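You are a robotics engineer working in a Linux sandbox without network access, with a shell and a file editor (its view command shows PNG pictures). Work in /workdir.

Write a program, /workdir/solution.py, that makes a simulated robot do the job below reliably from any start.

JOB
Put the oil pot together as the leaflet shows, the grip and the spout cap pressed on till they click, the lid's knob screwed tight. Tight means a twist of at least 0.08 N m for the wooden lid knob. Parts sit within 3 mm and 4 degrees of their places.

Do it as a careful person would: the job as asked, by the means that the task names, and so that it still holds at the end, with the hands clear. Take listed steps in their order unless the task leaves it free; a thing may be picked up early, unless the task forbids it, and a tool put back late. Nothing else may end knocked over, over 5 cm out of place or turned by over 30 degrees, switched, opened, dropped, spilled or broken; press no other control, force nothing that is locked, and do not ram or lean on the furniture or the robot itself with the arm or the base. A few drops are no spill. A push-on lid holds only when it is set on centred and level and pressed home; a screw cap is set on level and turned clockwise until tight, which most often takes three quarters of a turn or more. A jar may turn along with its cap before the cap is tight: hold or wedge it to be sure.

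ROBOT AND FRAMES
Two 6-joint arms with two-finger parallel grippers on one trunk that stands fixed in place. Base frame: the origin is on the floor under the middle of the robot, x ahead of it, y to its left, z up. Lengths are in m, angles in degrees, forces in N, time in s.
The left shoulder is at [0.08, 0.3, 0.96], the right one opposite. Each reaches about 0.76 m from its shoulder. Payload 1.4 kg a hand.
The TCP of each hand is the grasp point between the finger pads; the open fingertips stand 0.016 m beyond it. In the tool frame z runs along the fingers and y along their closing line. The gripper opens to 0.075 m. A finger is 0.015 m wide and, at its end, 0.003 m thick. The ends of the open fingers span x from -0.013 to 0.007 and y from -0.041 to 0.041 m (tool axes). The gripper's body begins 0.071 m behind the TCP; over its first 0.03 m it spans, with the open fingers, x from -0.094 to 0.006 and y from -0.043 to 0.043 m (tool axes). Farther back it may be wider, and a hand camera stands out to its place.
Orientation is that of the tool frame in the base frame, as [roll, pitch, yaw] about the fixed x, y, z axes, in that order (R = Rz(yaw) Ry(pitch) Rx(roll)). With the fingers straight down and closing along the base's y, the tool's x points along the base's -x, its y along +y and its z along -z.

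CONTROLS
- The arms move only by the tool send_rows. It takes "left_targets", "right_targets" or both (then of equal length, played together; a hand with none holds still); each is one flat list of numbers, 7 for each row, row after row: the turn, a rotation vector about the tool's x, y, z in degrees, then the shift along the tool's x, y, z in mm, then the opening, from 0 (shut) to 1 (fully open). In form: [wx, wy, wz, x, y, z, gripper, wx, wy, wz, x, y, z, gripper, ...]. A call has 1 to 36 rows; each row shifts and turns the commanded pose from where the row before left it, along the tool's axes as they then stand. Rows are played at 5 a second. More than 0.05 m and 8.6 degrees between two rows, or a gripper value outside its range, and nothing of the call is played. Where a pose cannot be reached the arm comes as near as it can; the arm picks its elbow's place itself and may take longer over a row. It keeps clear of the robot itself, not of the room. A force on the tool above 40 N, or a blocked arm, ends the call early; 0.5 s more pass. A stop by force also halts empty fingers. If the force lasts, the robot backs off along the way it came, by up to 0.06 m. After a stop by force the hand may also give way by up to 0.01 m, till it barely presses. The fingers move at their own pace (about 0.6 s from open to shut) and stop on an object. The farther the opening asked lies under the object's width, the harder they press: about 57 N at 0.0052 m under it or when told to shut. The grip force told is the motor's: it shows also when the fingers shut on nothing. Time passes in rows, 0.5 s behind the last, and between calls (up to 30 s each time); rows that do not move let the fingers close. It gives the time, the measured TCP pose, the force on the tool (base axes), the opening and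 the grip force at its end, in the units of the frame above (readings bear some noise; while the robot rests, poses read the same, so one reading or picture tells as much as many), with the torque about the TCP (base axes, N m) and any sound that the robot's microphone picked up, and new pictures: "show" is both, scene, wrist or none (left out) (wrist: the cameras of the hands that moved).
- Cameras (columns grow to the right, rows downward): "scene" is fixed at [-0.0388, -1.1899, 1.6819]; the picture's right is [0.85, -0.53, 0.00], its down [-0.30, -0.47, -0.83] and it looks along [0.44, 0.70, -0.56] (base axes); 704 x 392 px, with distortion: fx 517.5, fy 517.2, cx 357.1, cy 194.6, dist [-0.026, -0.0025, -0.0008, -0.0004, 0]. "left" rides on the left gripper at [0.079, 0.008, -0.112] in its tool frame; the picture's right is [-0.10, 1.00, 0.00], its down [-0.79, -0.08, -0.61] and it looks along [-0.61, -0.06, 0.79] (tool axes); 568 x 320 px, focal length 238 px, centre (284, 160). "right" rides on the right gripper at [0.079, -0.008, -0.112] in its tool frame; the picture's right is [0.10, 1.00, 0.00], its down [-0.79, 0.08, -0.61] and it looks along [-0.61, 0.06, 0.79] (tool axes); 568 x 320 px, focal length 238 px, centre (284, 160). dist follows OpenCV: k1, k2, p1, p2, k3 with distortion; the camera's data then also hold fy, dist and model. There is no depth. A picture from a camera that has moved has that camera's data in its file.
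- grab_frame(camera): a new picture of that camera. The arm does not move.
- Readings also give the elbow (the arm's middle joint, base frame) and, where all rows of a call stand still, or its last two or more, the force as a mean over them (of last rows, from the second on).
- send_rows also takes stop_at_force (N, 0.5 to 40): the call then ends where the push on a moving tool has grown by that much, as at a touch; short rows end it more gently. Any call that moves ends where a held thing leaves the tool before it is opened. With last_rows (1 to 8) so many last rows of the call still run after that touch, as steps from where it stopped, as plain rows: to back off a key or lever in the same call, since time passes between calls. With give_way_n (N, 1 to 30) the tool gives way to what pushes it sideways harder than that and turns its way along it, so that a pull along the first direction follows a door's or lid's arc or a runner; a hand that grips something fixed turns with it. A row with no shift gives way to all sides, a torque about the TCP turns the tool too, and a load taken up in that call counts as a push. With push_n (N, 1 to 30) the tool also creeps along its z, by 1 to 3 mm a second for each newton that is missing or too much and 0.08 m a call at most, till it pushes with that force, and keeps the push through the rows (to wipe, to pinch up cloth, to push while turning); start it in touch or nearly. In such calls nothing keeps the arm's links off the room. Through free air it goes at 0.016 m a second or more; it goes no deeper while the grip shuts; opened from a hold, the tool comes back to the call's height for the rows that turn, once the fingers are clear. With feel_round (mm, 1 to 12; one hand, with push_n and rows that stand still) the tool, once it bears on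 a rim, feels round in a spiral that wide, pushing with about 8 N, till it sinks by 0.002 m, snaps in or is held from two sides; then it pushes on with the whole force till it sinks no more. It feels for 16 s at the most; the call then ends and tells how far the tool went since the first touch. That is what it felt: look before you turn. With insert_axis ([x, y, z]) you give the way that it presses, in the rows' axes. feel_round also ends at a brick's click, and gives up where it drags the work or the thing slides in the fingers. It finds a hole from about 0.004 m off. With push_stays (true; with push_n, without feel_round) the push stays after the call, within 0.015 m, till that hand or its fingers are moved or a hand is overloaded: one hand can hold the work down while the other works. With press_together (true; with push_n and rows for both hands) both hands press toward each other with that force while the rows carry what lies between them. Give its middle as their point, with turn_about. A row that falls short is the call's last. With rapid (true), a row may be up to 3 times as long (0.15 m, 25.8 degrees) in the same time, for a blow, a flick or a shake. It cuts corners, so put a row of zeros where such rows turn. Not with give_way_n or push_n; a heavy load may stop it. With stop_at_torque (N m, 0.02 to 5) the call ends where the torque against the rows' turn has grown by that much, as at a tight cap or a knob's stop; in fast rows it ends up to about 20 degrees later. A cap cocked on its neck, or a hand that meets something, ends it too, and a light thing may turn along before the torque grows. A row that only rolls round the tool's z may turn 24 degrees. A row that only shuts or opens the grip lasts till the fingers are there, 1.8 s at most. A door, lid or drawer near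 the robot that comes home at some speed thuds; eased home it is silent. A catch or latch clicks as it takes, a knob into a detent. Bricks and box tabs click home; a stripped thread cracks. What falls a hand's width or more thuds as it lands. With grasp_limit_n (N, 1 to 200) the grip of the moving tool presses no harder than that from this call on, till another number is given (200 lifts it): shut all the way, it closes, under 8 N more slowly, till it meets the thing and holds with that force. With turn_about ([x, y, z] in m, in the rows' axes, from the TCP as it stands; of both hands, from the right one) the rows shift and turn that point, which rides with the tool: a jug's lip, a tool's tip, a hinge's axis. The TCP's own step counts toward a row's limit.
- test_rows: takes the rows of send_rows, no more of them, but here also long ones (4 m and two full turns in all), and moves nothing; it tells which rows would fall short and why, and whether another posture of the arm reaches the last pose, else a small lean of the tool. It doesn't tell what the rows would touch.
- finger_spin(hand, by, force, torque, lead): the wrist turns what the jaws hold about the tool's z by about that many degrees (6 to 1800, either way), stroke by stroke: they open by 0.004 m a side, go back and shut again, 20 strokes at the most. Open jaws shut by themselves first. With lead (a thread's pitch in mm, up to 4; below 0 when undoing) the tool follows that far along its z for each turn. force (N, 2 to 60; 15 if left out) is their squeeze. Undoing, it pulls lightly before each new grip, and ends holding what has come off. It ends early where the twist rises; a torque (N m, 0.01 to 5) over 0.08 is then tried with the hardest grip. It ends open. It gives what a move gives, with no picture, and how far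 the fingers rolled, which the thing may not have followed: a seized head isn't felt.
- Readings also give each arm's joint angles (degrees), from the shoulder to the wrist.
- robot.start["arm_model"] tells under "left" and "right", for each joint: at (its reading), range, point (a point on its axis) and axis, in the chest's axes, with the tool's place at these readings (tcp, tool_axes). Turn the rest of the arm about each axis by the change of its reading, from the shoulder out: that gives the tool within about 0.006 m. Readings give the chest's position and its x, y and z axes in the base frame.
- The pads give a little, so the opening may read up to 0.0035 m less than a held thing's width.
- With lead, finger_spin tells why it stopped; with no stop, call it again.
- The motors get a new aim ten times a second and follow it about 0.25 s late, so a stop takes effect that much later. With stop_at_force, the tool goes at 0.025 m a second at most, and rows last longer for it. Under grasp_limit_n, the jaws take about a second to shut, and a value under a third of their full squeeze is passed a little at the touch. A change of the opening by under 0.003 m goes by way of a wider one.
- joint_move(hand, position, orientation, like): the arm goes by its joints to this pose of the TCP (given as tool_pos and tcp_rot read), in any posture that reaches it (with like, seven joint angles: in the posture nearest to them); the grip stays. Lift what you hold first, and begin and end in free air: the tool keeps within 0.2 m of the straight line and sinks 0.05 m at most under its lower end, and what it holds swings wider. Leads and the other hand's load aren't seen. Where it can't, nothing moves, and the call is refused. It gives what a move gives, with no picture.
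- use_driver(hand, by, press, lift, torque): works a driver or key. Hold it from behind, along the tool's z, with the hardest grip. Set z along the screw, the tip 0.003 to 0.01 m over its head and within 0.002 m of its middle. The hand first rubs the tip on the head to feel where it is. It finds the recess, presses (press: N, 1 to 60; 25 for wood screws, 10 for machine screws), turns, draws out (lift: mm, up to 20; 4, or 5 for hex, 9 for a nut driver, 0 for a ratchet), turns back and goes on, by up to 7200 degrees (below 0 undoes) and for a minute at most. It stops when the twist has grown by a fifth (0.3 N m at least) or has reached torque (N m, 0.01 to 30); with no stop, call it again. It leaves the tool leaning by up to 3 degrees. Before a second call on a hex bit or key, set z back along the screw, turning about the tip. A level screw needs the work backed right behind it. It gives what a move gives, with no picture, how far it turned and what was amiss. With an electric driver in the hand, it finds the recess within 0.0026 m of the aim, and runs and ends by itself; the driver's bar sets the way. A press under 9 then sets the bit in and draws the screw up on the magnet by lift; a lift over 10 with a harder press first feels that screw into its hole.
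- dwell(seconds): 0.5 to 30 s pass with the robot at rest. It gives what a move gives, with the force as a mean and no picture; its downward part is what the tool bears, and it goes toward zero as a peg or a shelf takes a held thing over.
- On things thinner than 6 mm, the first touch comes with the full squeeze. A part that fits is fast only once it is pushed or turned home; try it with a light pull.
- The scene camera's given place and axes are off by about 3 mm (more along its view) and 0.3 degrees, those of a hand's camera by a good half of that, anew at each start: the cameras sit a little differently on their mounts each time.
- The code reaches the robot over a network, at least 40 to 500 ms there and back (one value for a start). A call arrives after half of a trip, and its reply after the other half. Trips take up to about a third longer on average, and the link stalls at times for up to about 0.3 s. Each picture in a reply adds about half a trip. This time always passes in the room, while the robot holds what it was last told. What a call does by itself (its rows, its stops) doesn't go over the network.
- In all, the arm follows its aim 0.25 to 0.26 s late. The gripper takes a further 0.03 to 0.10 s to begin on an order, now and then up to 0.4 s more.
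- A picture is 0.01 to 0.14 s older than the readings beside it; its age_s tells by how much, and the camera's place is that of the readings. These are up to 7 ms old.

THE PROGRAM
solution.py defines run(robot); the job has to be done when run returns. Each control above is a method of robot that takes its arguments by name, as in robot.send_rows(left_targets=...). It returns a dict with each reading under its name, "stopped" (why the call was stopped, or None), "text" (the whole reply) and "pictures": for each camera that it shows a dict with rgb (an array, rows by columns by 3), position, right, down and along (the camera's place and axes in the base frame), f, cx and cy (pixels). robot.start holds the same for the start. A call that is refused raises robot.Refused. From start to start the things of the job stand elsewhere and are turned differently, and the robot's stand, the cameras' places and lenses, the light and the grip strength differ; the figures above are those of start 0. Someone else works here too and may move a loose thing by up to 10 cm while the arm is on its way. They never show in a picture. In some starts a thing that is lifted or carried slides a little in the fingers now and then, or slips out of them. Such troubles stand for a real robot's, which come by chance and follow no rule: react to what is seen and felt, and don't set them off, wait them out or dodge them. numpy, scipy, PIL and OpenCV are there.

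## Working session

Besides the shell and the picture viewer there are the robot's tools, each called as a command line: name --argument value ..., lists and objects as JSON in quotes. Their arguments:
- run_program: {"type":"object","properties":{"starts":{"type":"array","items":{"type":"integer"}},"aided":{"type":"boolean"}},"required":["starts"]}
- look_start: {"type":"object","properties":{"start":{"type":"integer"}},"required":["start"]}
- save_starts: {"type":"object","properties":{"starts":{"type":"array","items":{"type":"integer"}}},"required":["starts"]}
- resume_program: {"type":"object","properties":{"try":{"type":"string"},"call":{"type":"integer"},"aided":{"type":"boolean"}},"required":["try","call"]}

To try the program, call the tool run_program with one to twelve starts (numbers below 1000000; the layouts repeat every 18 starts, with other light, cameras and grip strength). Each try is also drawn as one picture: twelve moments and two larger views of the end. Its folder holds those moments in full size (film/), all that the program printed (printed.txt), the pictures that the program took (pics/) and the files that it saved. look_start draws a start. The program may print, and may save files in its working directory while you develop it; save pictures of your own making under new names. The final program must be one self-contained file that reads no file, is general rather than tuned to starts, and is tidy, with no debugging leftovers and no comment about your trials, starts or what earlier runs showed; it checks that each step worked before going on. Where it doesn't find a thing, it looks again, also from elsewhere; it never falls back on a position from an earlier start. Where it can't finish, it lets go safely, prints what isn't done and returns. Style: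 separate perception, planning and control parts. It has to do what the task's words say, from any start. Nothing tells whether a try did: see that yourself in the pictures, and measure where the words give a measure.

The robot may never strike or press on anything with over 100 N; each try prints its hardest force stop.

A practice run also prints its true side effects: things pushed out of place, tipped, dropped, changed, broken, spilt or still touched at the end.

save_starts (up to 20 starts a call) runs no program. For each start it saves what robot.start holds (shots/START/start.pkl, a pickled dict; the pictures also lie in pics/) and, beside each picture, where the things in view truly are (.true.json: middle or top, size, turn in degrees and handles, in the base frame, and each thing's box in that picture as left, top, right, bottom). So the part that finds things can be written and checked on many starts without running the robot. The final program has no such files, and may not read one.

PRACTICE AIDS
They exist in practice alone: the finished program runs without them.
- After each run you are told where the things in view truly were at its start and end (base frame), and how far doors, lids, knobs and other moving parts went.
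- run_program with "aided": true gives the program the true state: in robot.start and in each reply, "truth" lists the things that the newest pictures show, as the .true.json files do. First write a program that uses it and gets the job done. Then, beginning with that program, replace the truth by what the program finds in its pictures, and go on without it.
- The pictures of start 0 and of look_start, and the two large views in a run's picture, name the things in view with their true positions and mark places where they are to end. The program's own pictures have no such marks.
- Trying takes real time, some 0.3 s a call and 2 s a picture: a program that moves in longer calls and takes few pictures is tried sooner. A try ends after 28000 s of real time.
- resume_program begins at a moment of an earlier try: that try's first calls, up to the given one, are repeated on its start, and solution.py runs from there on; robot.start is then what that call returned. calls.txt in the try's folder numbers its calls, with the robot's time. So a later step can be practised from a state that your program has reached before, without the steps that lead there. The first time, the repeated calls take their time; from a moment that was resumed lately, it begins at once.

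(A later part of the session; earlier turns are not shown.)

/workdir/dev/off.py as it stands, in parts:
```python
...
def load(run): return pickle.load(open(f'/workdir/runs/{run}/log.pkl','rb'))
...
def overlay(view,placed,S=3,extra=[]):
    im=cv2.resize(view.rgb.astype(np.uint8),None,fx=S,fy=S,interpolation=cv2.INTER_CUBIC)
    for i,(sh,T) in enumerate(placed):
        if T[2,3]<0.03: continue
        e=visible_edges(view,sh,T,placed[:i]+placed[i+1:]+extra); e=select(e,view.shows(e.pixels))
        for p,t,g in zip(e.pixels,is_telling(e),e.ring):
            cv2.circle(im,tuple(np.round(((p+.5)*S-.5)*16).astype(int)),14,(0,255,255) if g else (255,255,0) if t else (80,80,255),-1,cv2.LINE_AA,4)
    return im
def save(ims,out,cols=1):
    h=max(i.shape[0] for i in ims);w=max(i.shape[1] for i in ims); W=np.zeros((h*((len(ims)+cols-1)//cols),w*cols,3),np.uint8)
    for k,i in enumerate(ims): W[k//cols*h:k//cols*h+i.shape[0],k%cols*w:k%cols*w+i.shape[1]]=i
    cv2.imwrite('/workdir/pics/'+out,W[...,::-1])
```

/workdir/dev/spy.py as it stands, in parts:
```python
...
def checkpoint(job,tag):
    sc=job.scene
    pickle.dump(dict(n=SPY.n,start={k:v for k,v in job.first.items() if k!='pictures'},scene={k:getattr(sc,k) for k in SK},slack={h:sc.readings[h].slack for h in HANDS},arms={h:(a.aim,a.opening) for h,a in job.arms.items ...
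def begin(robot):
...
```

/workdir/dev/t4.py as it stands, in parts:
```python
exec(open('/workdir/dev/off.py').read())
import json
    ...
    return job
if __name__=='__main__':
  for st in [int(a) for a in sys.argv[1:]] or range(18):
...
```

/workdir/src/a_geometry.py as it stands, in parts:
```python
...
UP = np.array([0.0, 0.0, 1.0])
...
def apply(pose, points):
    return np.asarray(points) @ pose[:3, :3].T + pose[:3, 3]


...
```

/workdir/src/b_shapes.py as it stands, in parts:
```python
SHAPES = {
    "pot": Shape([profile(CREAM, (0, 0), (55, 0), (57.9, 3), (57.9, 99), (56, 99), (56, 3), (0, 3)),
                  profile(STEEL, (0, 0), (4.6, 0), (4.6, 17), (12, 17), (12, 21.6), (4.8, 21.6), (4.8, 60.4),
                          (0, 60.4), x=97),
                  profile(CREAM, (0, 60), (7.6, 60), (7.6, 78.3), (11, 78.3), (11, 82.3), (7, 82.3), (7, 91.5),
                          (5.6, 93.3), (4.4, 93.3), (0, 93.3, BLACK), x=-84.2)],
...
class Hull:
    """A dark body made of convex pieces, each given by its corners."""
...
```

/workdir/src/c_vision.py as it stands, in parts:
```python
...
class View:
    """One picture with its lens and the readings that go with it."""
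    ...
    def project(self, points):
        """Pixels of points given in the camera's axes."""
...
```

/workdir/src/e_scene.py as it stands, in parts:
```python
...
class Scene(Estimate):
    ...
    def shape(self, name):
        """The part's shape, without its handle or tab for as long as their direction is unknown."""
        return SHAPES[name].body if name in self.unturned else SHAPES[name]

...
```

```bash
cd /workdir; grep -v "travel\|CHECK" runs/009_start1/trace.txt | tail -n +28 | cut -c1-520
```

```text
[17 49s 57r] knob err[-0.6  0.6  0.1] tilt 0.0/0
[17 49s 57r] cap err[-2.2  1.1  0. ] tilt 0.0/0
[17 49s 57r] lid err[-4.2  0.4 -0.7] tilt 0.5/0
[19 70s 73r] look 7 right pot+.72/226/.9/.9/2 cup+1.00/74/1.0/.7/1 grip+.93/87/1.0/1.0/0 cap+1.00/24/1.0/.5/0 lid+.62/28/1.0/.5/2
[21 73s 76r] look 8 right pot+.78/217/.9/.9/1 cup+.98/81/1.0/.7/1 grip+.94/104/1.0/1.0/0 cap+1.00/53/1.0/1.0/0 lid+.64/23/1.0/.3/0
[26 80s 82r]   sink -0.8 -1.8,0.9,9.2 L3 F-2 | 0.1,0.3,5.1 L4 F2 | -0.0,0.5,2.6 L4 F2 | -0.8,-0.6,-0.8 L3 F-0
[26 80s 82r]   settle right True [ 0.8  0.6  0.8 -0.  -0.1  0. ]
[27 82s 84r]   fingers right 0.0 -> 26.9 35.2
[29 86s 90r] look 9 right pot+.73/247/.8/.9/1 cup+.97/35/1.0/.3/1 grip+.99/73/1.0/1.0/1 cap+1.00/38/1.0/.9/0 lid+.54/30/1.0/.7/0
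[29 86s 90r] took grip right lean 20 inhand [-1.  -0.8 -1.5  0.2 -0.1  0.2] err[-1.6  0.9 -0.1] tilt 1.4/1
[31 92s 98r] look 10 right pot+.87/271/.9/1.0/1 cup+.94/124/1.0/1.0/1 stra+.61/43/1.0/.2/1 grip+1.00/74/1.0/1.0/0
[33 99s 110r] look 11 left pot+.90/148/.9/.5/3 stra+.70/50/1.0/.9/0 grip+.97/37/1.0/.5/2 knob+.81/25/1.0/1.0/0
[37 105s 118r]   settle right True [-0.  -0.   0.5 -0.1  0.  -0.1]
[37 105s 118r] lined grip err[-0.7  1.   0. ] tilt 0.0/0 pot err[-1.7  0.9 -0.1] tilt 0.0/0 yaw 0.3 ['right', 'left']
[49 117s 136r]   TEXT {} None heard: snap
[49 118s 136r]   sink 0.3 1.4,0.3,41.6 L4 F1 | -0.2,-0.5,34.6 L3 F-1 | 0.7,-0.5,29.0 L3 F2 | 0.5,-0.5,22.4 L2 F1 | 0.3,-0.1,16.9 L3 F1 | -0.3,-0.5,8.1 L0 F1 | 0.0,-0.1,6.0 L2 F1 | 0.0,0.2,4.0 L3 F1 | -0.3,0.3,2.6 L4 F2 | -0.3,0.6,1.6 L5 F2 | -0.1,0.3,1.3 L6 F3 | -0.6,0.3,0.3 L8 F4
[51 121s 141r]   fingers right 37.8 -> 38.0 0.1
[53 124s 146r] look 12 right pot+.82/211/.9/.9/0 cup+.92/76/1.0/.6/1 stra+.62/72/1.0/.4/0 grip+.99/112/1.0/1.0/0 cap+1.00/14/.0/.0/0
[54 126s 149r] look 13 left pot+.91/150/.9/.5/0 stra+.77/43/1.0/.6/0 grip?.91/10/1.0/.1/-1 knob+.81/25/.9/1.0/0
[54 126s 149r] put grip [ 0.1 -0.   0.2 -0.3 -0.   0. ]
[54 126s 149r]    TRUE grip [0.494, -0.083, 0.843] 62.0 0 err[-0.2  1.  -0.2] tilt 0.3/0 
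[54 126s 149r]    TRUE pot [0.496, 0.007, 0.838] -91.0 0 err[-1.5  1.1 -0.1] tilt 0.0/0 yaw 0.4 
[57 138s 161r] look 14 left pot+.59/150/.9/.8/1 cup+.92/173/1.0/1.0/2 stra+.50/69/.9/1.0/2 grip+.99/69/1.0/1.0/0 cap+1.00/32/1.0/.5/0
[59 143s 166r] look 15 left pot+.68/76/.8/.5/3 cup+.85/200/1.0/1.0/1 stra-.27/39/.7/1.0/-1 grip+.94/34/1.0/.5/1 cap+1.00/62/1.0/1.0/1
[64 150s 172r]   sink 0.3 0.3,-0.2,9.2 L3 F3 | 0.3,0.5,3.5 L2 F4 | 0.6,-0.1,2.2 L3 F2 | 0.4,0.9,0.3 L3 F2
[64 150s 172r]   settle left True [-0.4 -0.9 -0.3 -0.2  0.2 -0.1]
[65 152s 175r]   fingers left 0.0 -> 21.0 34.1
[67 157s 184r]   search 16 strainer False [(0.34, [504.0, -192.0]), (0.34, [500.0, -189.0])] err[-1.   0.8  0.3] tilt 0.1/0 yaw 0.5
[67 157s 184r] look 16 left pot+.60/163/.9/.8/1 cup+.95/182/1.0/1.0/1 stra-.50/68/.9/1.0/-1 grip+.99/71/1.0/1.0/0 cap+.97/30/1.0/1.0/3
[67 157s 184r] took cap left lean 35 inhand [-1.7  0.3  0.   0.5  0.6 -0.1] err[-0.1  0.7 -0.5] tilt 0.8/0
[69 163s 195r] look 17 left pot+.70/204/.9/.8/1 cup+.98/120/1.0/.1/0 stra+.77/64/.9/.8/0 grip?.41/9/1.0/.1/-1 cap+.97/30/1.0/1.0/0
[71 171s 205r] look 18 right pot+.86/132/.7/.4/1 cup+.95/63/1.0/.8/0
[73 174s 208r]   settle left True [-0.3  0.4 -1.7  0.2  0.  -0.1]
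[73 174s 208r] lined cap err[ 0.3  2.1 -1.1] tilt 0.2/1 pot err[-1.7  1.3 -0.1] tilt 0.0/0 yaw 0.6 ['left', 'right']
[87 189s 235r]   TEXT {} None heard: snap
[87 190s 235r]   sink -3.2 0.9,-1.1,13.2 L4 F4 | 1.2,-0.4,7.4 L4 F2 | 1.3,-0.6,4.5 L5 F1 | 1.2,-0.4,2.6 L5 F0 | 1.2,-0.2,1.2 L6 F1 | 1.4,-0.4,-0.4 L6 F1 | 1.8,-1.3,-1.0 L9 F2 | 2.1,-0.8,-0.8 L12 F3 | 2.0,-0.8,-1.2 L14 F2 | 2.4,-0.6,-1.5 L17 F5 | 2.4,-0.7,-1.7 L20 F7 | 2.4,-0.4,-2.2 L22 F5 | 2.5,-0.4,-2.2 L25 F9 | 1.9,-0.6,-3.2 L27 F11
[89 193s 240r]   fingers left 31.8 -> 32.2 0.0
[91 196s 244r] look 19 left pot+.72/211/.8/1.0/9 cup+.98/133/.9/.3/1 stra+.78/63/.9/.8/0 grip?.37/7/1.0/.0/-1 cap+.91/50/1.0/1.0/1
[92 198s 246r] look 20 right pot+.85/112/.8/.4/0 cup+.99/66/1.0/.5/1
[92 198s 246r] put cap [ 0.5  0.6 -1.  -0.7 -0.1 -0. ]
[92 198s 246r]    TRUE cap [0.489, 0.101, 0.879] -74.0 0 err[-0.7  1.7 -0.8] tilt 0.7/0 
[92 198s 246r]    TRUE pot [0.491, 0.01, 0.838] -88.0 0 err[-0.5  2.1 -0.1] tilt 0.0/0 yaw -0.2 
[95 210s 256r] look 21 left pot+.85/100/1.0/.1/2 cup+.95/149/1.0/.9/4 cap+1.00/44/1.0/1.0/2
[97 213s 260r] look 22 left pot+.80/99/1.0/.1/2 cup+.84/153/1.0/1.0/0 cap+1.00/35/1.0/1.0/0
[102 220s 268r]   sink -0.5 -0.6,-1.6,9.4 L3 F1 | 0.5,-0.4,4.3 L3 F1 | 0.1,-0.4,3.4 L4 F0 | -0.7,0.5,-0.5 L2 F-0
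[102 220s 268r]   settle left True [ 0.7 -0.5  0.5 -0.1 -0.1 -0. ]
[103 222s 270r]   fingers left 0.0 -> 2.9 35.2
[105 226s 277r] look 23 left pot+.80/110/1.0/.1/0 cup+.82/171/1.0/1.0/6 cap+1.00/63/1.0/1.0/1
[105 226s 277r] took cup left lean 25 inhand [ 2.5  0.6 -2.3  0.4  0.  -0.3] err[-2.3  2.6 -0.1] tilt 2.2/2
[107 232s 287r] look 24 left pot+.84/67/.7/.2/2 cup+.84/176/1.0/1.0/1 stra+.99/73/1.0/.8/0 cap+1.00/36/1.0/.7/0
[109 239s 298r] look 25 right pot+.92/127/.9/.5/2 cup+.80/145/1.0/1.0/3 grip+1.00/12/.0/.0/0
[112 243s 303r]   settle left True [ 0.3  0.5  1.9 -0.1 -0.2  0. ]
[112 243s 303r] lined cup err[-1.5  1.6  1.4] tilt 0.2/0 pot err[-0.8  2.1 -0.1] tilt 0.0/0 yaw 0.0 ['left', 'right']
[130 263s 334r]   sink 1.4 -1.0,-0.2,55.7 L-8 F-3 | -0.6,-0.3,49.0 L-9 F4 | -0.5,0.5,43.6 L-8 F2 | 0.2,-0.4,37.8 L-8 F-1 | 0.1,0.9,32.1 L-8 F-5 | 1.1,-1.0,30.4 L-4 F2 | -1.2,0.1,21.7 L-6 F-3 | 0.6,-0.5,18.8 L-3 F0 | -1.0,0.1,11.3 L-5 F0 | 0.4,-0.8,7.2 L-3 F0 | 0.5,-0.1,3.8 L-3 F1 | 0.4,-0.1,3.2 L-2 F-0 | 0.5,-0.3,2.2 L-1 F2 | 0.6,-0.1,2.1 L1 F1 | 0.5,-0.1,2.2 L3 F2 | 0.5,-0.2,1.7 L5 F-0 | 0.6,-0.1,1.5 L7 F3 | 0.7,-0.1,1.4 L10 F5
[132 266s 341r]   fingers left 11.5 -> 11.6 0.0
[134 270s 345r] look 26 left pot?.34/26/.0/.0/-1 cup+.97/145/1.0/.9/2 stra+.80/81/1.0/1.0/1 grip+.94/31/.9/.3/0 cap+1.00/42/1.0/.7/0
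[135 271s 348r] look 27 right pot+.52/51/1.0/.2/7 cup+.85/117/1.0/.9/17 grip+1.00/12/.0/.0/5
[135 271s 348r] put cup [ 0.5  0.3  2.5  0.1  0.3 -0. ]
[135 271s 348r]    TRUE cup [0.492, 0.016, 0.871] -112.0 0 err[-1.9  2.4  0.8] tilt 0.3/0 
[135 271s 348r]    TRUE pot [0.491, 0.01, 0.838] -88.0 0 err[-0.8  2.1 -0.1] tilt 0.0/0 yaw -0.1 
[138 283s 357r] look 28 right pot?.43/27/1.0/.1/-1 cup+.89/39/.0/.0/4 cart+.96/110/1.0/.7/3 stra+.65/91/1.0/1.0/2 grip+.85/62/1.0/1.0/1 knob+1.00/31/.8/.1/0
[140 287s 361r] look 29 right pot?.37/14/1.0/.1/-1 cup?.80/8/.0/.0/-1 cart+.93/218/1.0/1.0/4 stra+.53/72/.9/1.0/1 grip+.91/59/1.0/.9/1 knob+.99/100/1.0/1.0/1
[145 293s 365r]   sink 0.0 -0.1,1.2,8.8 L3 F3 | 0.3,-0.1,4.2 L3 F2 | -0.1,0.2,2.7 L3 F2 | -0.3,0.4,0.0 L3 F1
[145 293s 365r]   settle right True [ 0.3 -0.4 -0.   0.   0.  -0. ]
[146 295s 367r]   fingers right 0.0 -> 54.8 39.5
[148 300s 375r] look 30 right pot?.36/19/1.0/.1/-1 cup+.72/26/.0/.0/0 cart+.61/132/.9/1.0/2 stra+.65/92/1.0/1.0/4 grip+.86/63/1.0/1.0/0 knob+1.00/45/1.0/.5/1
[148 300s 375r] took cartridge right lean 30 inhand [-0.9 -1.4  0.3 -0.1  0.7  0.2] err[1.  1.4 0.1] tilt 1.7/1
[150 307s 385r] look 31 right cup+.96/89/1.0/.5/0 cart+.78/169/1.0/1.0/0 cap+1.00/19/1.0/.4/0 lid+.57/51/1.0/1.0/0
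[152 315s 395r] look 32 left pot+.51/54/.9/.4/2 cup+.85/77/1.0/.7/5 cart+.66/63/1.0/.5/1 stra+.69/50/1.0/1.0/0 grip+.72/26/.9/.8/0 knob+1.00/33/.9/1.0/0 cap+1.00/25/1.0/1.0/0
[159 323s 405r]   settle right True [ 0.7 -0.2  0.8  0.1  0.  -0.2]
[159 323s 405r] lined cartridge err[-1.5  2.  -1.4] tilt 0.1/0 pot err[-1.2  2.4 -0.2] tilt 0.0/0 yaw -0.1 ['right', 'left']
[174 341s 432r]   sink 0.7 -0.1,-0.4,63.3 L-6 F-0 | 0.8,0.5,60.5 L-3 F4 | -0.7,-0.7,49.5 L-8 F3 | -0.5,0.1,43.9 L-8 F2 | 0.2,0.1,39.0 L-6 F2 | 0.4,0.7,32.8 L-7 F2 | 0.5,-0.5,26.9 L-7 F1 | 0.3,0.1,21.8 L-6 F-0 | 1.0,0.4,20.8 L-0 F1 | -0.8,-0.4,13.9 L-1 F-1 | 0.0,-0.0,11.1 L2 F1 | 0.0,-0.2,4.9 L1 F1 | 0.6,0.3,3.3 L2 F2 | 0.3,0.4,0.9 L2 F0 | -0.1,0.2,0.7 L2 F1
[175 342s 434r]   fingers right 59.8 -> 59.8 0.1
[177 346s 438r] look 33 right cup+.88/148/.9/.5/3 cart+.77/73/.8/.7/2 cap+1.00/15/1.0/.2/1 lid+.54/51/1.0/1.0/1
[178 347s 440r] look 34 left pot+.62/53/.9/.4/2 cup+.87/97/1.0/.7/6 cart+.90/26/1.0/.3/2 stra+.69/50/1.0/1.0/1 grip+.77/27/1.0/.8/1 knob+.97/32/.9/1.0/0 cap+1.00/26/1.0/1.0/1
[178 347s 440r] put cartridge [-0.8  1.2  2.1  0.2  0.3  0. ]
[178 347s 440r]    TRUE cartridge [0.492, 0.018, 0.857] -56.0 0 err[-1.6  1.9 -0.5] tilt 0.7/0 
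[178 347s 440r]    TRUE pot [0.491, 0.01, 0.838] -88.0 0 err[-2.   2.6 -0.2] tilt 0.0/0 yaw -0.3 
[181 359s 452r] look 35 right pot+.54/98/.9/.7/4 cup+.91/105/1.0/.6/8 stra+.80/109/1.0/1.0/2 grip+.96/78/1.0/1.0/4
[183 363s 457r] look 36 right pot-.48/77/.9/.7/-1 cup+.76/95/1.0/.2/9 stra+.68/65/1.0/.6/2 grip+.91/68/1.0/1.0/6 knob+.95/56/1.0/.7/0
[188 370s 465r]   sink -0.1 0.4,1.8,8.8 L3 F1 | -0.0,1.5,4.5 L3 F3 | 0.1,0.1,2.7 L3 F0 | -0.2,-0.2,-0.1 L3 F2
[188 370s 465r]   settle right True [0.2 0.2 0.1 0.  0.  0.2]
[189 372s 466r]   fingers right 0.0 -> 21.1 37.5
[191 377s 473r] look 37 right pot+.60/93/.9/.6/1 cup+.88/94/1.0/.4/4 stra?.16/7/1.0/.3/-1 grip+.99/82/1.0/1.0/0 knob?1.00/9/.0/.0/-1
[191 377s 473r] took strainer right lean 20 inhand [-0.2  0.3 -0.7  0.1  0.   0.1] err[-0.6  2.3  0.2] tilt 1.8/2 yaw -0.5
[193 383s 485r] look 38 right pot+.70/121/1.0/.5/2 cup+.93/100/.9/.4/6 stra?.05/2/1.0/.3/-1 grip+.96/72/1.0/1.0/0 cap+1.00/36/1.0/1.0/0
[195 390s 496r] look 39 left pot?.25/21/1.0/.3/-1 cup+.77/99/1.0/.5/4 stra-.16/21/.7/1.0/-1 cap+1.00/35/1.0/.7/3
[197 393s 499r]   settle right True [-0.2 -0.1 -1.   0.1 -0.1 -0.1]
[197 393s 499r] lined strainer err[-1.9  2.3 -0.3] tilt 0.1/0 yaw -0.5 pot err[-2.2  2.9 -0.2] tilt 0.0/0 yaw -0.6 ['right', 'left']
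[209 407s 523r]   sink 0.6 -0.4,0.8,23.8 L0 F3 | -1.4,0.3,14.5 L-3 F1 | 0.3,1.1,8.5 L-3 F-0 | -0.2,0.7,3.2 L-4 F1 | 0.3,0.5,1.7 L-4 F1 | 0.5,0.2,1.6 L-2 F2 | -0.1,0.5,1.5 L0 F4 | 0.4,0.3,1.0 L2 F2 | 0.2,0.6,0.6 L4 F-3 | 0.3,0.3,0.9 L6 F2 | 0.4,0.4,0.8 L8 F4 | 0.5,0.4,0.6 L11 F7
[211 410s 530r]   fingers right 32.4 -> 32.2 0.0
[213 413s 534r] look 40 right pot+.77/121/1.0/.5/1 cup+.53/65/1.0/.2/3 stra-.49/50/.9/.6/-1 grip+.98/79/1.0/1.0/1 cap+1.00/36/1.0/1.0/0
[214 414s 536r] look 41 left pot?.26/21/1.0/.3/-1 cup+.90/91/1.0/.3/6 stra-.37/52/1.0/.8/-1 cap+1.00/34/1.0/.7/4
[214 414s 536r] put strainer [0. 0. 0. 0. 0. 0.]
[214 414s 536r]    TRUE strainer [0.477, 0.017, 0.9] -88.0 0 err[-1.8  2.3 -1.4] tilt 0.8/0 yaw -0.7 
[214 414s 536r]    TRUE pot [0.491, 0.01, 0.838] -88.0 0 err[-1.8  3.  -0.2] tilt 0.0/0 yaw -0.7 
[217 428s 550r] look 42 left lid+.97/97/1.0/.5/1
[219 432s 554r] look 43 left lid+.98/169/1.0/1.0/3
[224 439s 559r]   sink -0.9 0.7,-1.6,7.2 L1 F1 | -0.3,-0.5,4.5 L2 F1 | 0.1,-0.1,3.0 L3 F0 | -1.2,-0.7,-0.9 L1 F1
[225 440s 559r]   settle left True [ 1.1 -0.3  1.5  0.1 -0.4 -0.1]
[226 442s 562r]   fingers left 0.0 -> 23.0 34.7
[228 447s 568r] look 44 left lid+.93/168/1.0/1.0/1
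[228 447s 568r] took lid left lean 25 inhand [-0.9 -0.7 -1.1  0.1 -0.9  0.2] err[-3.9  1.5 -0.5] tilt 0.4/1
[230 455s 579r] look 45 left pot+1.00/24/1.0/.0/1 cup+.82/45/.9/.2/1 stra+.79/87/.6/.3/2 knob+1.00/50/.9/1.0/1 cap+1.00/32/1.0/.1/1 lid+.79/143/1.0/1.0/5
[232 462s 589r] look 46 right pot+.73/44/1.0/.4/0 cup+.84/42/1.0/.3/0 stra-.67/47/.3/.4/-1 grip+1.00/23/1.0/.2/3 lid+.73/63/1.0/.9/3
[234 464s 592r]   settle left True [-0.3 -0.1  1.5 -0.2 -0.1  0.1]
[234 464s 592r] lined lid err[-2.8  2.  -0. ] tilt 0.3/1 pot err[-1.5  2.1 -0.2] tilt 0.0/0 yaw -0.5 ['left', 'right']
[245 476s 630r]   sink 1.1 -0.4,0.6,3.1 L-8 F-2 | -0.3,-0.7,2.8 L-7 F0 | 0.1,-1.2,2.5 L-5 F4 | 0.1,-1.0,1.9 L-4 F2 | 0.3,-0.8,1.7 L-2 F3 | 0.4,-0.6,1.8 L0 F1 | 0.6,-0.3,1.6 L2 F3 | 0.7,-0.0,1.5 L4 F4 | 0.8,-0.1,1.4 L6 F4 | 0.5,-0.3,0.9 L7 F2 | 0.9,0.0,1.1 L10 F3
[247 481s 641r]   fingers left 33.4 -> 32.7 0.1
[249 484s 646r] look 47 left cup+.88/28/1.0/.1/0 stra+.85/61/1.0/.1/1 grip+.92/24/1.0/.2/0 knob+.98/48/1.0/1.0/0 lid+.83/151/1.0/1.0/2
[250 485s 648r] look 48 right pot+.90/43/1.0/.4/0 cup+.87/46/1.0/.2/0 stra+.72/46/1.0/.1/3 grip+1.00/23/1.0/.2/1 cap?.75/6/1.0/.1/-1 lid+.55/51/1.0/1.0/8
[250 485s 648r] put lid [ 1.   0.6  2.5 -0.3 -0.2  0. ]
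[250 485s 648r]    TRUE lid [0.492, 0.016, 0.924] -148.0 0 err[-2.6  1.8  0.5] tilt 0.2/0 
[250 485s 648r]    TRUE pot [0.491, 0.01, 0.838] -88.0 0 err[-1.5  2.1 -0.2] tilt 0.0/0 yaw -0.2 
[253 497s 662r] look 49 right pot-.46/71/1.0/.9/-1 cup+.78/73/1.0/.4/1 stra?.23/10/.5/.2/-1 grip+.90/57/1.0/1.0/1 knob+1.00/52/1.0/.7/1 lid-.23/29/.8/1.0/-1
[255 502s 667r] look 50 right pot-.48/76/1.0/1.0/-1 cup+.63/44/1.0/.4/6 stra?.25/8/.4/.3/-1 grip+.97/32/.9/.5/3 knob+1.00/88/1.0/1.0/2 lid-.36/30/.6/.5/-1
[260 508s 675r]   sink 0.6 0.0,2.0,9.4 L3 F2 | -1.0,1.2,4.4 L3 F0 | 0.2,0.3,1.1 L2 F2 | 0.5,-0.1,0.6 L3 F2
[260 508s 675r]   settle right True [-0.5  0.1 -0.6 -0.   0.1  0.1]
[261 511s 678r]   fingers right 0.0 -> 32.1 35.0
[263 516s 685r] look 51 right pot-.47/70/.9/.9/-1 cup+.67/43/.9/.5/0 stra?.33/18/.7/.2/-1 grip+.94/58/1.0/1.0/0 knob+.83/52/1.0/1.0/0 lid-.27/33/.8/.9/-1
[263 516s 685r] took knob right lean 35 inhand [-0.3 -0.1  0.3  0.2  0.3 -0.1] err[-0.1  1.8 -0.2] tilt 1.0/1
[265 523s 696r] look 52 right cup+.90/18/.0/.0/0 stra+.66/38/.0/.0/45 knob+.58/39/.8/1.0/0 cap+.88/15/1.0/.2/9 lid+.84/135/1.0/1.0/26
[267 530s 708r] look 53 left pot?.38/19/1.0/.2/-1 cup+.98/48/.9/.2/1 stra+.72/47/1.0/.1/5 grip+.94/16/1.0/.1/0 knob+.89/17/.5/.1/5 cap+1.00/14/1.0/.3/1 lid-.45/42/1.0/1.0/-1
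[270 533s 714r]   settle right True [ 0.5 -0.2  0.4  0.2 -0.1 -0.1]
[270 533s 714r] lined knob err[-2.3  2.6  0.3] tilt 0.2/1 pot err[-0.8  2.5 -0.2] tilt 0.0/0 yaw -0.3 ['right', 'left']
```

View /workdir/runs/009_start1/film.png

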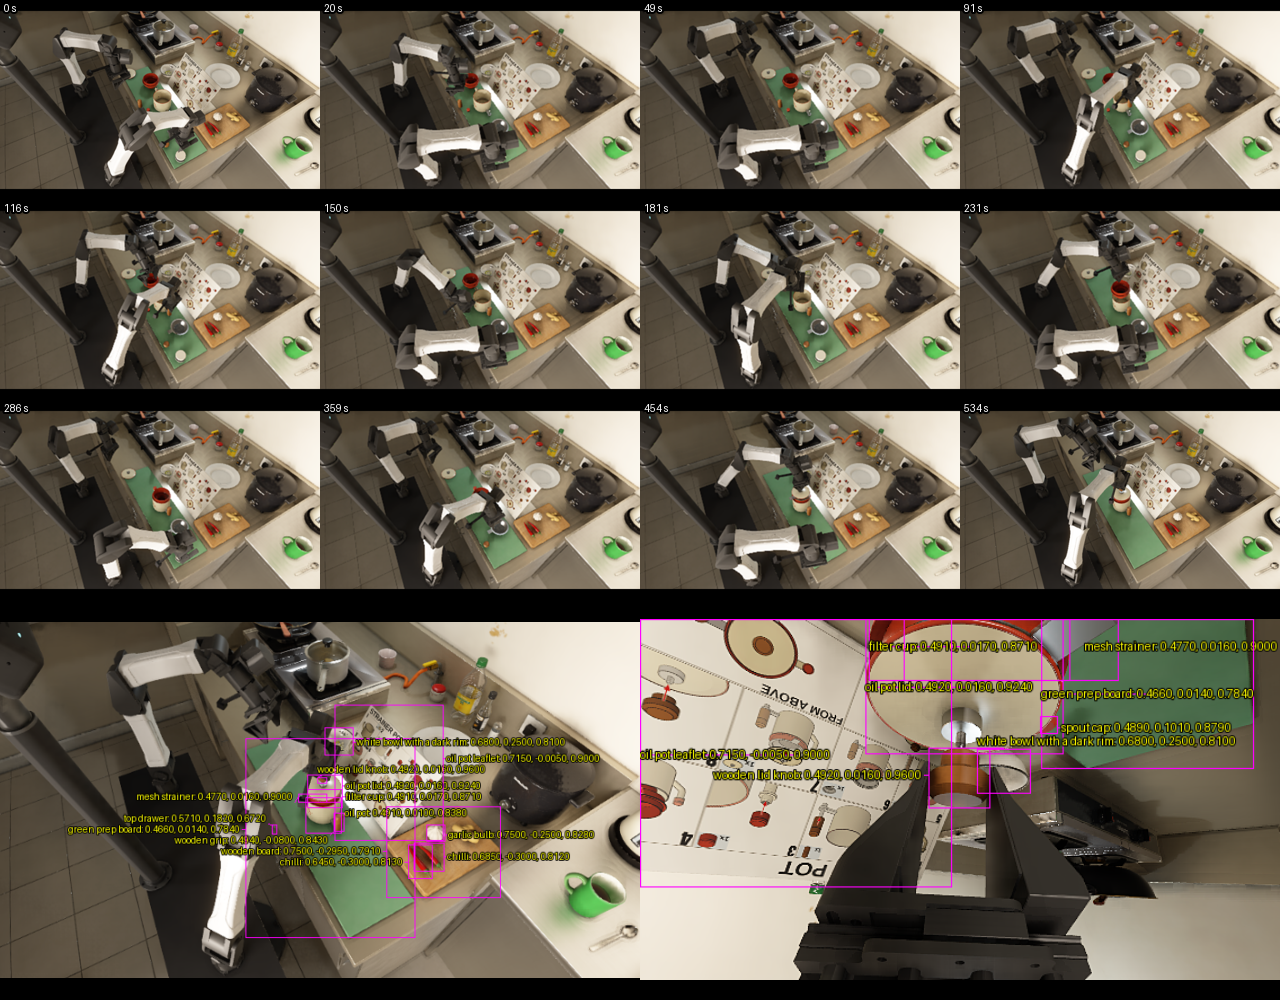

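```bash
cd /workdir && grep -v "travel\|CHECK\|settle\|fingers\|look\|search" runs/009_start4/trace.txt | tail -n +10 | cut -c1-330; grep "look\|search" runs/009_start4/trace.txt | tail -3;  grep "fingers" runs/009_start4/trace.txt | tail -1; echo; grep "lid" runs/009_start11/trace.txt | cut -c1-200; grep "took\|put \|snap\|fingers.* 0.0 ->" runs/009_start11/trace.txt | cut -c1-200; grep -A1 snap runs/009_start11/trace.txt | tail -1
```

```text
[17 42s 50r] lid err[ 1.3  3.7 -1.2] tilt 9.3/10
[27 70s 73r]   sink 0.2 -0.2,-0.8,8.4 L2 F0 | 0.0,-0.3,4.1 L2 F1 | 0.1,0.3,3.7 L4 F0 | 0.8,0.3,1.4 L4 F2 | 0.7,0.4,0.2 L4 F1
[31 76s 81r] took grip right lean 20 inhand [-0.   1.4 -0.  -0.2 -0.8  0. ] err[ 2.6  3.9 -0.2] tilt 0.2/1
[37 91s 102r] lined grip err[ 3.1  2.4 -1.5] tilt 0.1/0 pot err[ 3.7  3.4 -0. ] tilt 0.1/0 yaw 0.0 ['right', 'left']
[48 99s 117r]   TEXT {} None heard: snap
[48 99s 117r]   sink -0.4 0.2,-0.1,39.6 L1 F1 | -0.0,0.1,33.7 L1 F2 | -0.3,-0.2,27.2 L1 F1 | 0.0,-0.3,21.1 L1 F1 | 0.5,-0.6,14.8 L1 F2 | 1.0,-1.1,8.3 L0 F1 | 0.4,-1.2,5.3 L1 F1 | 0.8,-0.7,1.6 L0 F2 | 0.3,0.0,0.5 L1 F3 | 0.5,0.1,0.5 L3 F2 | 0.2,0.1,-0.4 L4 F1
[53 105s 124r] put grip [-0.3  0.7 -0.3  0.3 -0.1 -0. ]
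[53 105s 124r]    TRUE grip [0.372, -0.13, 0.843] 105.0 0 err[ 3.6  3.3 -0.9] tilt 0.3/0 
[53 105s 124r]    TRUE pot [0.462, -0.133, 0.838] 178.0 0 err[3.2 3.9 0. ] tilt 0.1/0 yaw 0.1 
[63 127s 146r]   sink -0.7 0.4,-0.6,7.3 L1 F2 | -1.2,0.7,3.7 L1 F1 | -1.1,0.7,1.5 L1 F1 | -1.0,0.3,-0.7 L0 F0
[66 133s 159r] took cap right lean 25 inhand [-1.2 -1.4 -1.1 -0.  -0.1  0.1] err[2.  0.7 0.7] tilt 0.9/1
[73 148s 185r] lined cap err[ 6.8  3.3 -1.3] tilt 0.0/1 pot err[4.7 3.6 0.1] tilt 0.2/0 yaw 0.4 ['right', 'left']
[98 167s 217r]   TEXT {} None heard: snap
[98 168s 217r]   sink -4.1 0.2,-0.8,7.8 L-3 F-1 | 0.9,0.0,7.5 L0 F-3 | 1.0,-0.3,5.2 L1 F1 | 0.8,-0.5,2.5 L1 F-3 | 1.2,0.2,0.4 L1 F-3 | 1.2,0.2,0.6 L3 F0 | 1.3,-0.1,-1.0 L4 F-2 | 1.0,0.2,-0.9 L6 F3 | 1.3,-0.2,-0.8 L7 F4 | 1.2,0.2,-1.4 L10 F4 | 1.2,0.1,-1.3 L13 F4 | 1.0,0.2,-1.5 L15 F5 | 1.3,0.2,-1.6 L18 F6 | 1.5,0.2,-2.1 L21 F4 |
[104 175s 231r] put cap [ 0.2 -0.5 -0.   0.9  0.5 -0. ]
[104 175s 231r]    TRUE cap [0.552, -0.134, 0.879] -166.0 0 err[4.7 3.5 0.6] tilt 1.1/0 
[104 175s 231r]    TRUE pot [0.461, -0.136, 0.838] -179.0 0 err[4.9 3.7 0.1] tilt 0.2/0 yaw -0.2 
[114 192s 253r]   sink 0.4 -0.3,-0.1,7.4 L2 F1 | 0.2,0.1,3.3 L1 F0 | 0.7,-0.4,3.1 L3 F2 | 0.2,-0.6,0.4 L2 F1
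[117 197s 260r] took cup right lean 30 inhand [ 2.2  1.4 -5.4 -0.  -1.   0.1] err[ 5.7  4.3 -0.4] tilt 2.7/2
[123 212s 283r] lined cup err[ 3.8  3.4 -0.3] tilt 0.2/0 pot err[4.4 2.9 0. ] tilt 0.2/0 yaw -0.0 ['right', 'left']
[141 226s 306r]   sink 1.2 0.7,0.1,57.1 L-5 F1 | 0.2,-0.7,51.3 L-5 F1 | 0.4,-0.7,45.5 L-5 F2 | -0.7,-0.5,39.5 L-5 F-1 | 0.6,-0.3,35.6 L-3 F2 | 0.5,-0.1,28.5 L-4 F0 | -0.3,0.2,22.3 L-4 F1 | -0.4,0.1,16.1 L-4 F1 | 0.2,0.1,11.7 L-3 F2 | 0.3,0.3,3.6 L-5 F-4 | 0.8,1.1,2.0 L-4 F1 | 0.7,0.8,1.1 L-3 F1 | 0.7,0.4,0.9 L-1 F3 | 0.7,0.5,1.0
[146 232s 313r] put cup [-1.4 -0.6  1.7  0.2 -0.   0. ]
[146 232s 313r]    TRUE cup [0.469, -0.135, 0.871] -67.0 0 err[4.2 2.3 0.2] tilt 0.2/0 
[146 232s 313r]    TRUE pot [0.461, -0.136, 0.838] -179.0 0 err[3.9 2.5 0. ] tilt 0.2/0 yaw 0.1 
[156 250s 330r]   sink 0.3 -0.1,-1.5,10.1 L4 F1 | -0.6,-2.0,3.2 L2 F0 | -0.8,-1.5,1.9 L3 F1 | -1.2,-0.5,0.3 L4 F1
[160 257s 340r] took cartridge right lean 20 inhand [-1.4 -1.   0.2 -0.1 -0.8  0.1] err[4.5 2.9 0.2] tilt 0.2/1
[170 275s 365r] lined cartridge err[ 3.2  3.4 -0.8] tilt 0.2/0 pot err[3.4 2.6 0.1] tilt 0.1/0 yaw -0.2 ['right', 'left']
[185 286s 382r]   sink 0.6 -0.7,-0.6,67.5 L-3 F0 | 0.5,-0.5,62.6 L-2 F3 | 0.2,-0.4,56.2 L-2 F2 | 0.3,0.2,51.9 L-0 F2 | -0.0,-0.8,46.1 L-0 F-1 | 1.0,-0.3,42.4 L2 F2 | -0.1,-0.3,34.9 L1 F1 | 0.3,-0.7,30.7 L2 F2 | -0.8,-0.7,23.5 L1 F2 | 0.5,-0.1,18.2 L2 F1 | 0.5,0.3,10.7 L0 F1 | -0.3,0.4,5.2 L0 F-2 | 0.5,0.6,4.3 L2 F1 | -0.4,0.5,1.
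[189 292s 389r] put cartridge [-1.  -0.2  2.3 -0.2  1.2 -0. ]
[189 292s 389r]    TRUE cartridge [0.469, -0.135, 0.857] -83.0 0 err[ 4.2  2.8 -0.1] tilt 1.7/0 
[189 292s 389r]    TRUE pot [0.461, -0.136, 0.838] -179.0 0 err[3.2 2.9 0.1] tilt 0.1/0 yaw -0.2 
[199 312s 412r]   sink 0.6 0.2,1.1,9.4 L4 F1 | 0.1,0.6,3.7 L3 F1 | -0.3,-0.2,1.9 L3 F2 | 0.3,-0.6,0.6 L3 F2
[202 315s 419r]   TEXT {} stopped in row 13 (right hand): the held thing left the tool; the commanded pose is now the measured one stopped in row 13 (right hand): the held thing left the tool; the commanded pose is now the measured one
[202 318s 419r] SETBACK the right hand was stopped (stopped in row 13 (right hand): the held thing left the tool; the commanded pose is now the measured one)
[202 318s 419r] Traceback (most recent call last):
  File "solution.py", line 1676, in run
    job.take(name,carry)
    ~~~~~~~~^^^^^^^^^^^^
  File "solution.py", line 1617, in g
    r=f(self,*a,**k)
  File "solution.py", line 1504, in take
    arm.rise(stop.rise)
    ~~~~~~~~^^^^^^^^^^^
  File "solution.py", line 1360, in rise
    self.nudge(np.r_[UP * height, 0, 0, 0], rest=1)
    ~~~~~~~~~~^^^^^^^^^^^^^^^^^^^^^^^^^^^^^^^^^^^^^
  File "solution.py", line 1617, in g
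    r=f(self,*a,**k)
  File "solution.py", line 1357, in nudge
    self.move([self.aim @ change], stride=stride, **options)
    ~~~~~~~~~^^^^^^^^^^^^^^^^^^^^^^^^^^^^^^^^^^^^^^^^^^^^^^^
  File "solution.py", line 1321, in move
    raise Setback(f"the {self.hand} hand was stopped ({self.reply['stopped'] or 'out of reach'})")
<run_path>.Setback: the right hand was stopped (stopped in row 13 (right hand): the held thing left the tool; the commanded pose is now the measured one)

[189 292s 389r] look 34 left pot+.71/44/.9/.4/1 cup+.96/105/1.0/.7/3 cart+1.00/30/1.0/.3/4 stra?.52/11/1.0/.1/-1 grip+.90/45/1.0/.8/0 cap+.96/22/1.0/1.0/0
[192 304s 403r] look 35 right pot+.68/119/.9/.5/0 cup+.91/176/1.0/.8/11 cart+.89/25/1.0/.1/2 stra+.79/110/1.0/1.0/0 grip+1.00/44/1.0/.3/0 knob+.98/60/1.0/1.0/1
[194 307s 407r] look 36 right pot+.66/118/1.0/.8/7 cup+.80/37/1.0/.4/3 stra+.68/62/1.0/.6/2 grip+1.00/40/.0/.0/5 knob+.94/60/1.0/1.0/2
[201 315s 415r]   fingers right 0.0 -> 21.2 34.3

[17 45s 46r]   search 1 lid False [(0.48, [464.0, 390.0]), (0.47, [466.0, 392.0])] 
[17 45s 50r]   search 2 lid True [(0.68, [460.0, 389.0]), (0.67, [464.0, 389.0])] err[-2.2 -2.4 -0.6] tilt 1.1/0
[17 45s 50r] look 3 left lid+.67/76/1.0/1.0/2 pot+.86/93/1.0/.5/1 cup+.77/109/1.0/1.0/2 cart?.29/4/.0/.0/-1 grip+.95/58/.9/1.0/1 cap+.87/26/1.0/1.0/2
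[17 45s 52r]   search 0 lid False [(0.48, [458.0, 394.0]), (0.46, [458.0, 394.0])] err[-3.4 -0.5 -0.4] tilt 1.2/0
[17 45s 52r] look 0 scene pot+.88/77/.8/1.0/1 cup+.87/46/.9/1.0/0 cart+.88/49/1.0/1.0/1 stra+.68/30/1.0/1.0/0 grip+1.00/27/.9/1.0/0 knob+.87/13/1.0/1.0/0 cap?.85/11/1.0/1.0/-1 lid-.48/22/1.0/1.0/-1
[17 45s 55r] lid err[-3.4 -0.5 -0.4] tilt 1.2/0
[19 63s 71r]   search 7 lid False [(0.46, [461.0, 394.0]), (0.45, [459.0, 381.0])] err[-3.  -0.3 -0.5] tilt 1.2/0
[19 63s 71r] look 7 right pot+.72/210/1.0/.8/2 cup+.94/80/1.0/.9/7 grip+.94/89/.8/1.0/1 lid-.45/32/1.0/.9/-1
[21 67s 76r]   search 8 lid False [(0.49, [463.0, 407.0]), (0.46, [463.0, 404.0])] err[-2.8 -0.3 -0.5] tilt 1.2/0
[21 67s 76r] look 8 right pot+.73/204/.9/.9/2 cup+.98/83/1.0/.9/1 grip+.96/109/.9/1.0/1 lid-.45/26/1.0/.7/-1
[29 78s 89r]   search 9 lid False [(0.46, [462.0, 382.0]), (0.46, [463.0, 404.0])] err[-2.9 -0.2 -0.5] tilt 1.2/0
[29 78s 89r] look 9 right pot+.63/213/.9/.9/2 cup+1.00/17/1.0/.2/0 grip+.96/75/1.0/1.0/1 lid-.46/36/1.0/1.0/-1
[167 277s 372r] look 31 right pot?.64/9/.0/.0/-1 cup+.82/70/.9/.4/2 cart+.67/145/1.0/1.0/1 cap-.77/27/.5/.9/-1 lid+.63/33/1.0/.3/2
[192 305s 411r] look 33 right pot+.90/19/.0/.0/0 cup+.82/124/.9/.5/5 cart+.83/70/1.0/.5/2 cap-.55/16/.5/.8/-1 lid+.59/30/.9/.3/1
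[235 364s 496r] CHECKPOINT lid
[238 377s 513r] look 42 left lid-.29/28/1.0/.5/-1
[238 377s 513r] SETBACK the lid is not where it was
<run_path>.Setback: the lid is not where it was
[27 74s 82r]   fingers right 0.0 -> 26.8 39.3
[29 78s 89r] took grip right lean 25 inhand [ 0.7  0.1 -0.8 -0.  -0.8  0.2] err[-2.5  0.2 -0.1] tilt 0.5/1
[45 100s 128r]   TEXT {} None head pan, tilt: [-1.7, 47.5] | heard: snap
[50 107s 136r] put grip [-0.2 -0.2  0.  -0.4 -0.1  0. ]
[68 134s 167r]   fingers left 0.0 -> 20.7 38.8
[70 139s 176r] took cap left lean 25 inhand [ 1.1 -0.2  1.   0.3  1.7  0.1] err[-1.8 -1.4 -0.5] tilt 0.7/1
[95 168s 226r]   TEXT {} None head pan, tilt: [-1.7, 47.5] | heard: snap
[100 175s 235r] put cap [-0.2 -0.8  0.2 -0.1 -0.7 -0. ]
[112 196s 256r]   fingers left 0.0 -> 3.3 35.0
[114 200s 262r] took cup left lean 35 inhand [ 2.9  0.  -3.6  0.   0.5  0.4] err[-1.9  0.7  0.3] tilt 3.2/3
[151 242s 331r] put cup [ 0.3  0.3  1.4  0.1  0.3 -0. ]
[163 266s 357r]   fingers right 0.0 -> 55.1 34.5
[165 270s 362r] took cartridge right lean 35 inhand [ 0.8  0.5  1.2  0.1 -0.  -0.1] err[-0.8  0.4  0.6] tilt 0.5/1
[193 306s 413r] put cartridge [ 1.1 -0.3  3.  -0.7 -1.7 -0. ]
[205 327s 438r]   fingers right 0.0 -> 21.1 39.2
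[207 331s 444r] took strainer right lean 20 inhand [-0.2  0.1 -1.1  0.  -0.  -0. ] err[-2.4  0.7  0.8] tilt 1.4/1 yaw 0.5
[235 364s 496r] put strainer [0. 0. 0. 0. 0. 0.]
[95 169s 226r]   sink -4.0 0.2,-0.7,13.6 L-2 F2 | 1.1,-0.5,7.5 L-2 F-1 | 1.6,-0.7,6.5 L1 F2 | 1.8,-0.2,4.8 L2 F-2 | 2.1,0.0,4.5 L5 F2 | 1.7,-0.8,3.5 L6 F-2 | 1.6,-0.8,1.9 L6 F1 | 1.6,-1.1,1.0 L8 F1 | 2.1,-0.9,-1.2 L9 F2 | 2.0,-1.5,-1.3 L12 F5 | 1.9,-1.4,-1.1 L15 F5 | 1.9,-0.7,-2.0 L17 F2 | 2.2,-0.7,-2.2 L20 F8 | 2.5,-0.7,-2.7 L22 F6 | 2.3,-0.8,-3.2 L24 F3 | 2.2,-1.7,-2.8 L26 F6 | 2.4,-1.1,-3.0 L28 F6 | 2.4,-1.1,-3.3 L30 F8 | 1.8,-1.4,-4.0 L31 F5
```

```bash
cd /workdir && cat > dev/ov.py <<'EOF'
exec(open('/workdir/dev/off.py').read())
def views(run):
    L,P=pickle.load(open(glob.glob(f'/workdir/runs/{run}*/spy.pkl')[0],'rb'))
    shots=[r for r in L[1:] if r.get('pictures')]
    last=[r for r,nx in zip(shots,shots[1:]+[None]) if not(nx and nx['n']==r['n']+1 and list(nx['pictures'])==list(r['pictures']) and not any(p['n']==r['n'] for p in P))]
    out={}
    for p in P:
        r=last[p['i']]; v=View(p['cam'],r['pictures'][p['cam']],None); h=Hull.__new__(Hull); h.planes,h.first=p['arms'][:2]
        out[p['i']]=(v,p['P'],(h,p['arms'][2]))
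    return out
if __name__=='__main__':
    V=views(sys.argv[1]); ims=[]
    for a in sys.argv[2:]:
        i,*n=a.split(':'); v,P,arms=V[int(i)]
        S=3 if n else 1.4
        im=overlay(v,[(SHAPES[k],T) for k,T in P.items()],S,[arms]) if 'raw' not in n else cv2.resize(v.rgb.astype(np.uint8),None,fx=S,fy=S,interpolation=cv2.INTER_CUBIC)
        if n:
            c=v.project(apply(P[n[0]],UP*SHAPES[n[0]].height/2))*S; x=int(np.clip(c[0]-320,0,im.shape[1]-640)); y=int(np.clip(c[1]-260,0,im.shape[0]-520)); im=im[y:y+520,x:x+640]
        im=np.ascontiguousarray(im[::-1,::-1] if v.camera!='scene' else im); cv2.putText(im,a,(5,20),0,0.7,(255,0,255),2); ims.append(im)
    save(ims,'ov.png',3 if ims[0].shape[1]<700 and len(ims)>4 else 2)
EOF
export OMP_NUM_THREADS=1; python dev/ov.py 009_start1/ 17:cap 18:cap 37:strainer 39:strainer 49:pot 52:lid 2>&1 | tail -3 || true; ls -la pics/ov.png
```

```text
    L,P=pickle.load(open(glob.glob(f'/workdir/runs/{run}*/spy.pkl')[0],'rb'))
                         ~~~~~~~~~~~~~~~~~~~~~~~~~~~~~~~~~~~~~~~~~~^^^
IndexError: list index out of rangels: cannot access 'pics/ov.png': No such file or directory
```

```bash
cd /workdir && sed -i "s#glob.glob(f'/workdir/runs/{run}\*/spy.pkl')\[0\]#f'/workdir/runs/{run}/spy.pkl'#" dev/ov.py; export OMP_NUM_THREADS=1; python dev/ov.py 009_start1 17:cap 18:cap 37:strainer 39:strainer 49:pot 52:lid
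```

```text
(no output)
```

View /workdir/pics/ov.png

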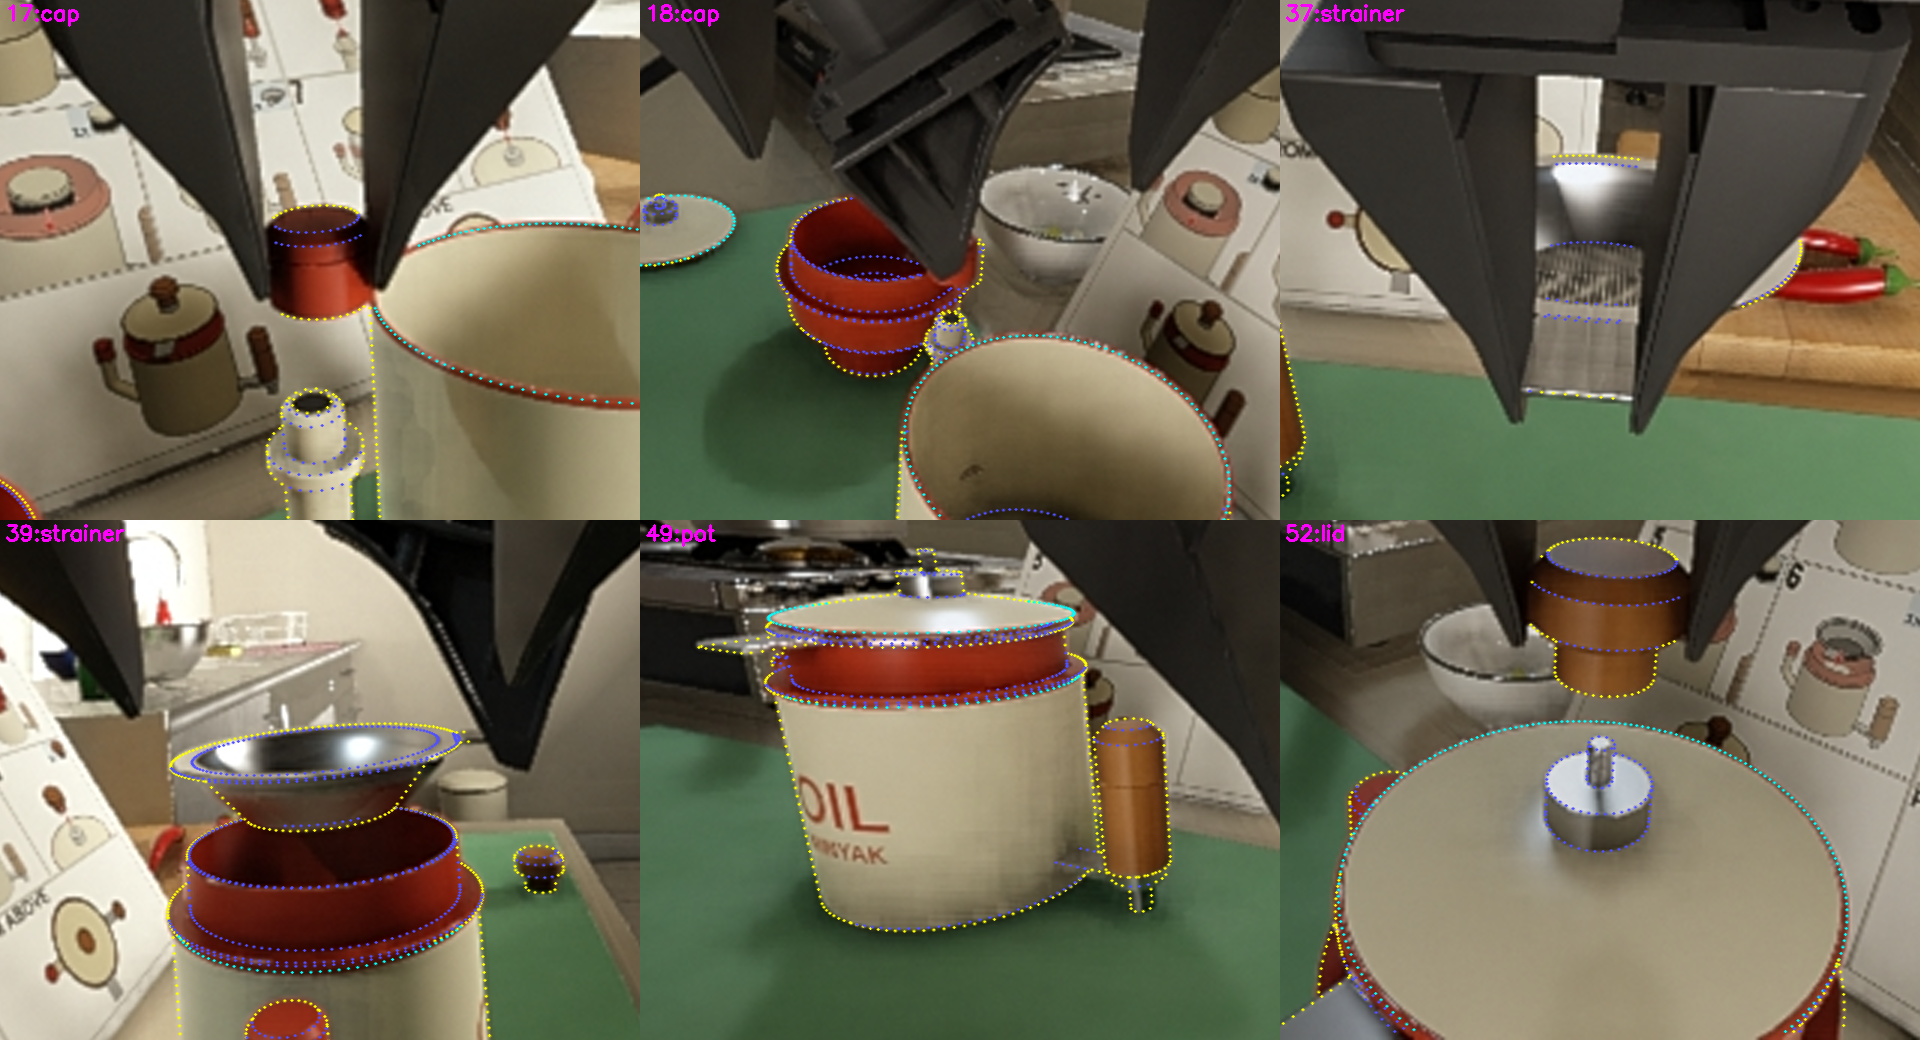

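```bash
cd /workdir && export OMP_NUM_THREADS=1; python dev/ov.py 009_start11 42:lid:raw 2:lid:raw 42:lid 40:strainer 41:strainer 31:cap; grep "look 4[01]" runs/009_start11/trace.txt
```

```text
[234 363s 494r] look 40 right pot+.57/110/1.0/.5/1 cup+.95/63/1.0/.2/1 stra-.48/48/1.0/.6/-1 grip+.96/78/.9/1.0/1 cap+.86/31/.8/1.0/0
[235 364s 496r] look 41 left pot?.30/23/1.0/.3/-1 cup+.51/43/.9/.3/4 stra-.24/29/1.0/.8/-1 cap+1.00/37/1.0/.8/4Traceback (most recent call last):
  File "/workdir/dev/ov.py", line 18, in <module>
    c=v.project(apply(P[n[0]],UP*SHAPES[n[0]].height/2))*S; x=int(np.clip(c[0]-320,0,im.shape[1]-640)); y=int(np.clip(c[1]-260,0,im.shape[0]-520)); im=im[y:y+520,x:x+640]
                      ~^^^^^^
KeyError: 'lid'
```

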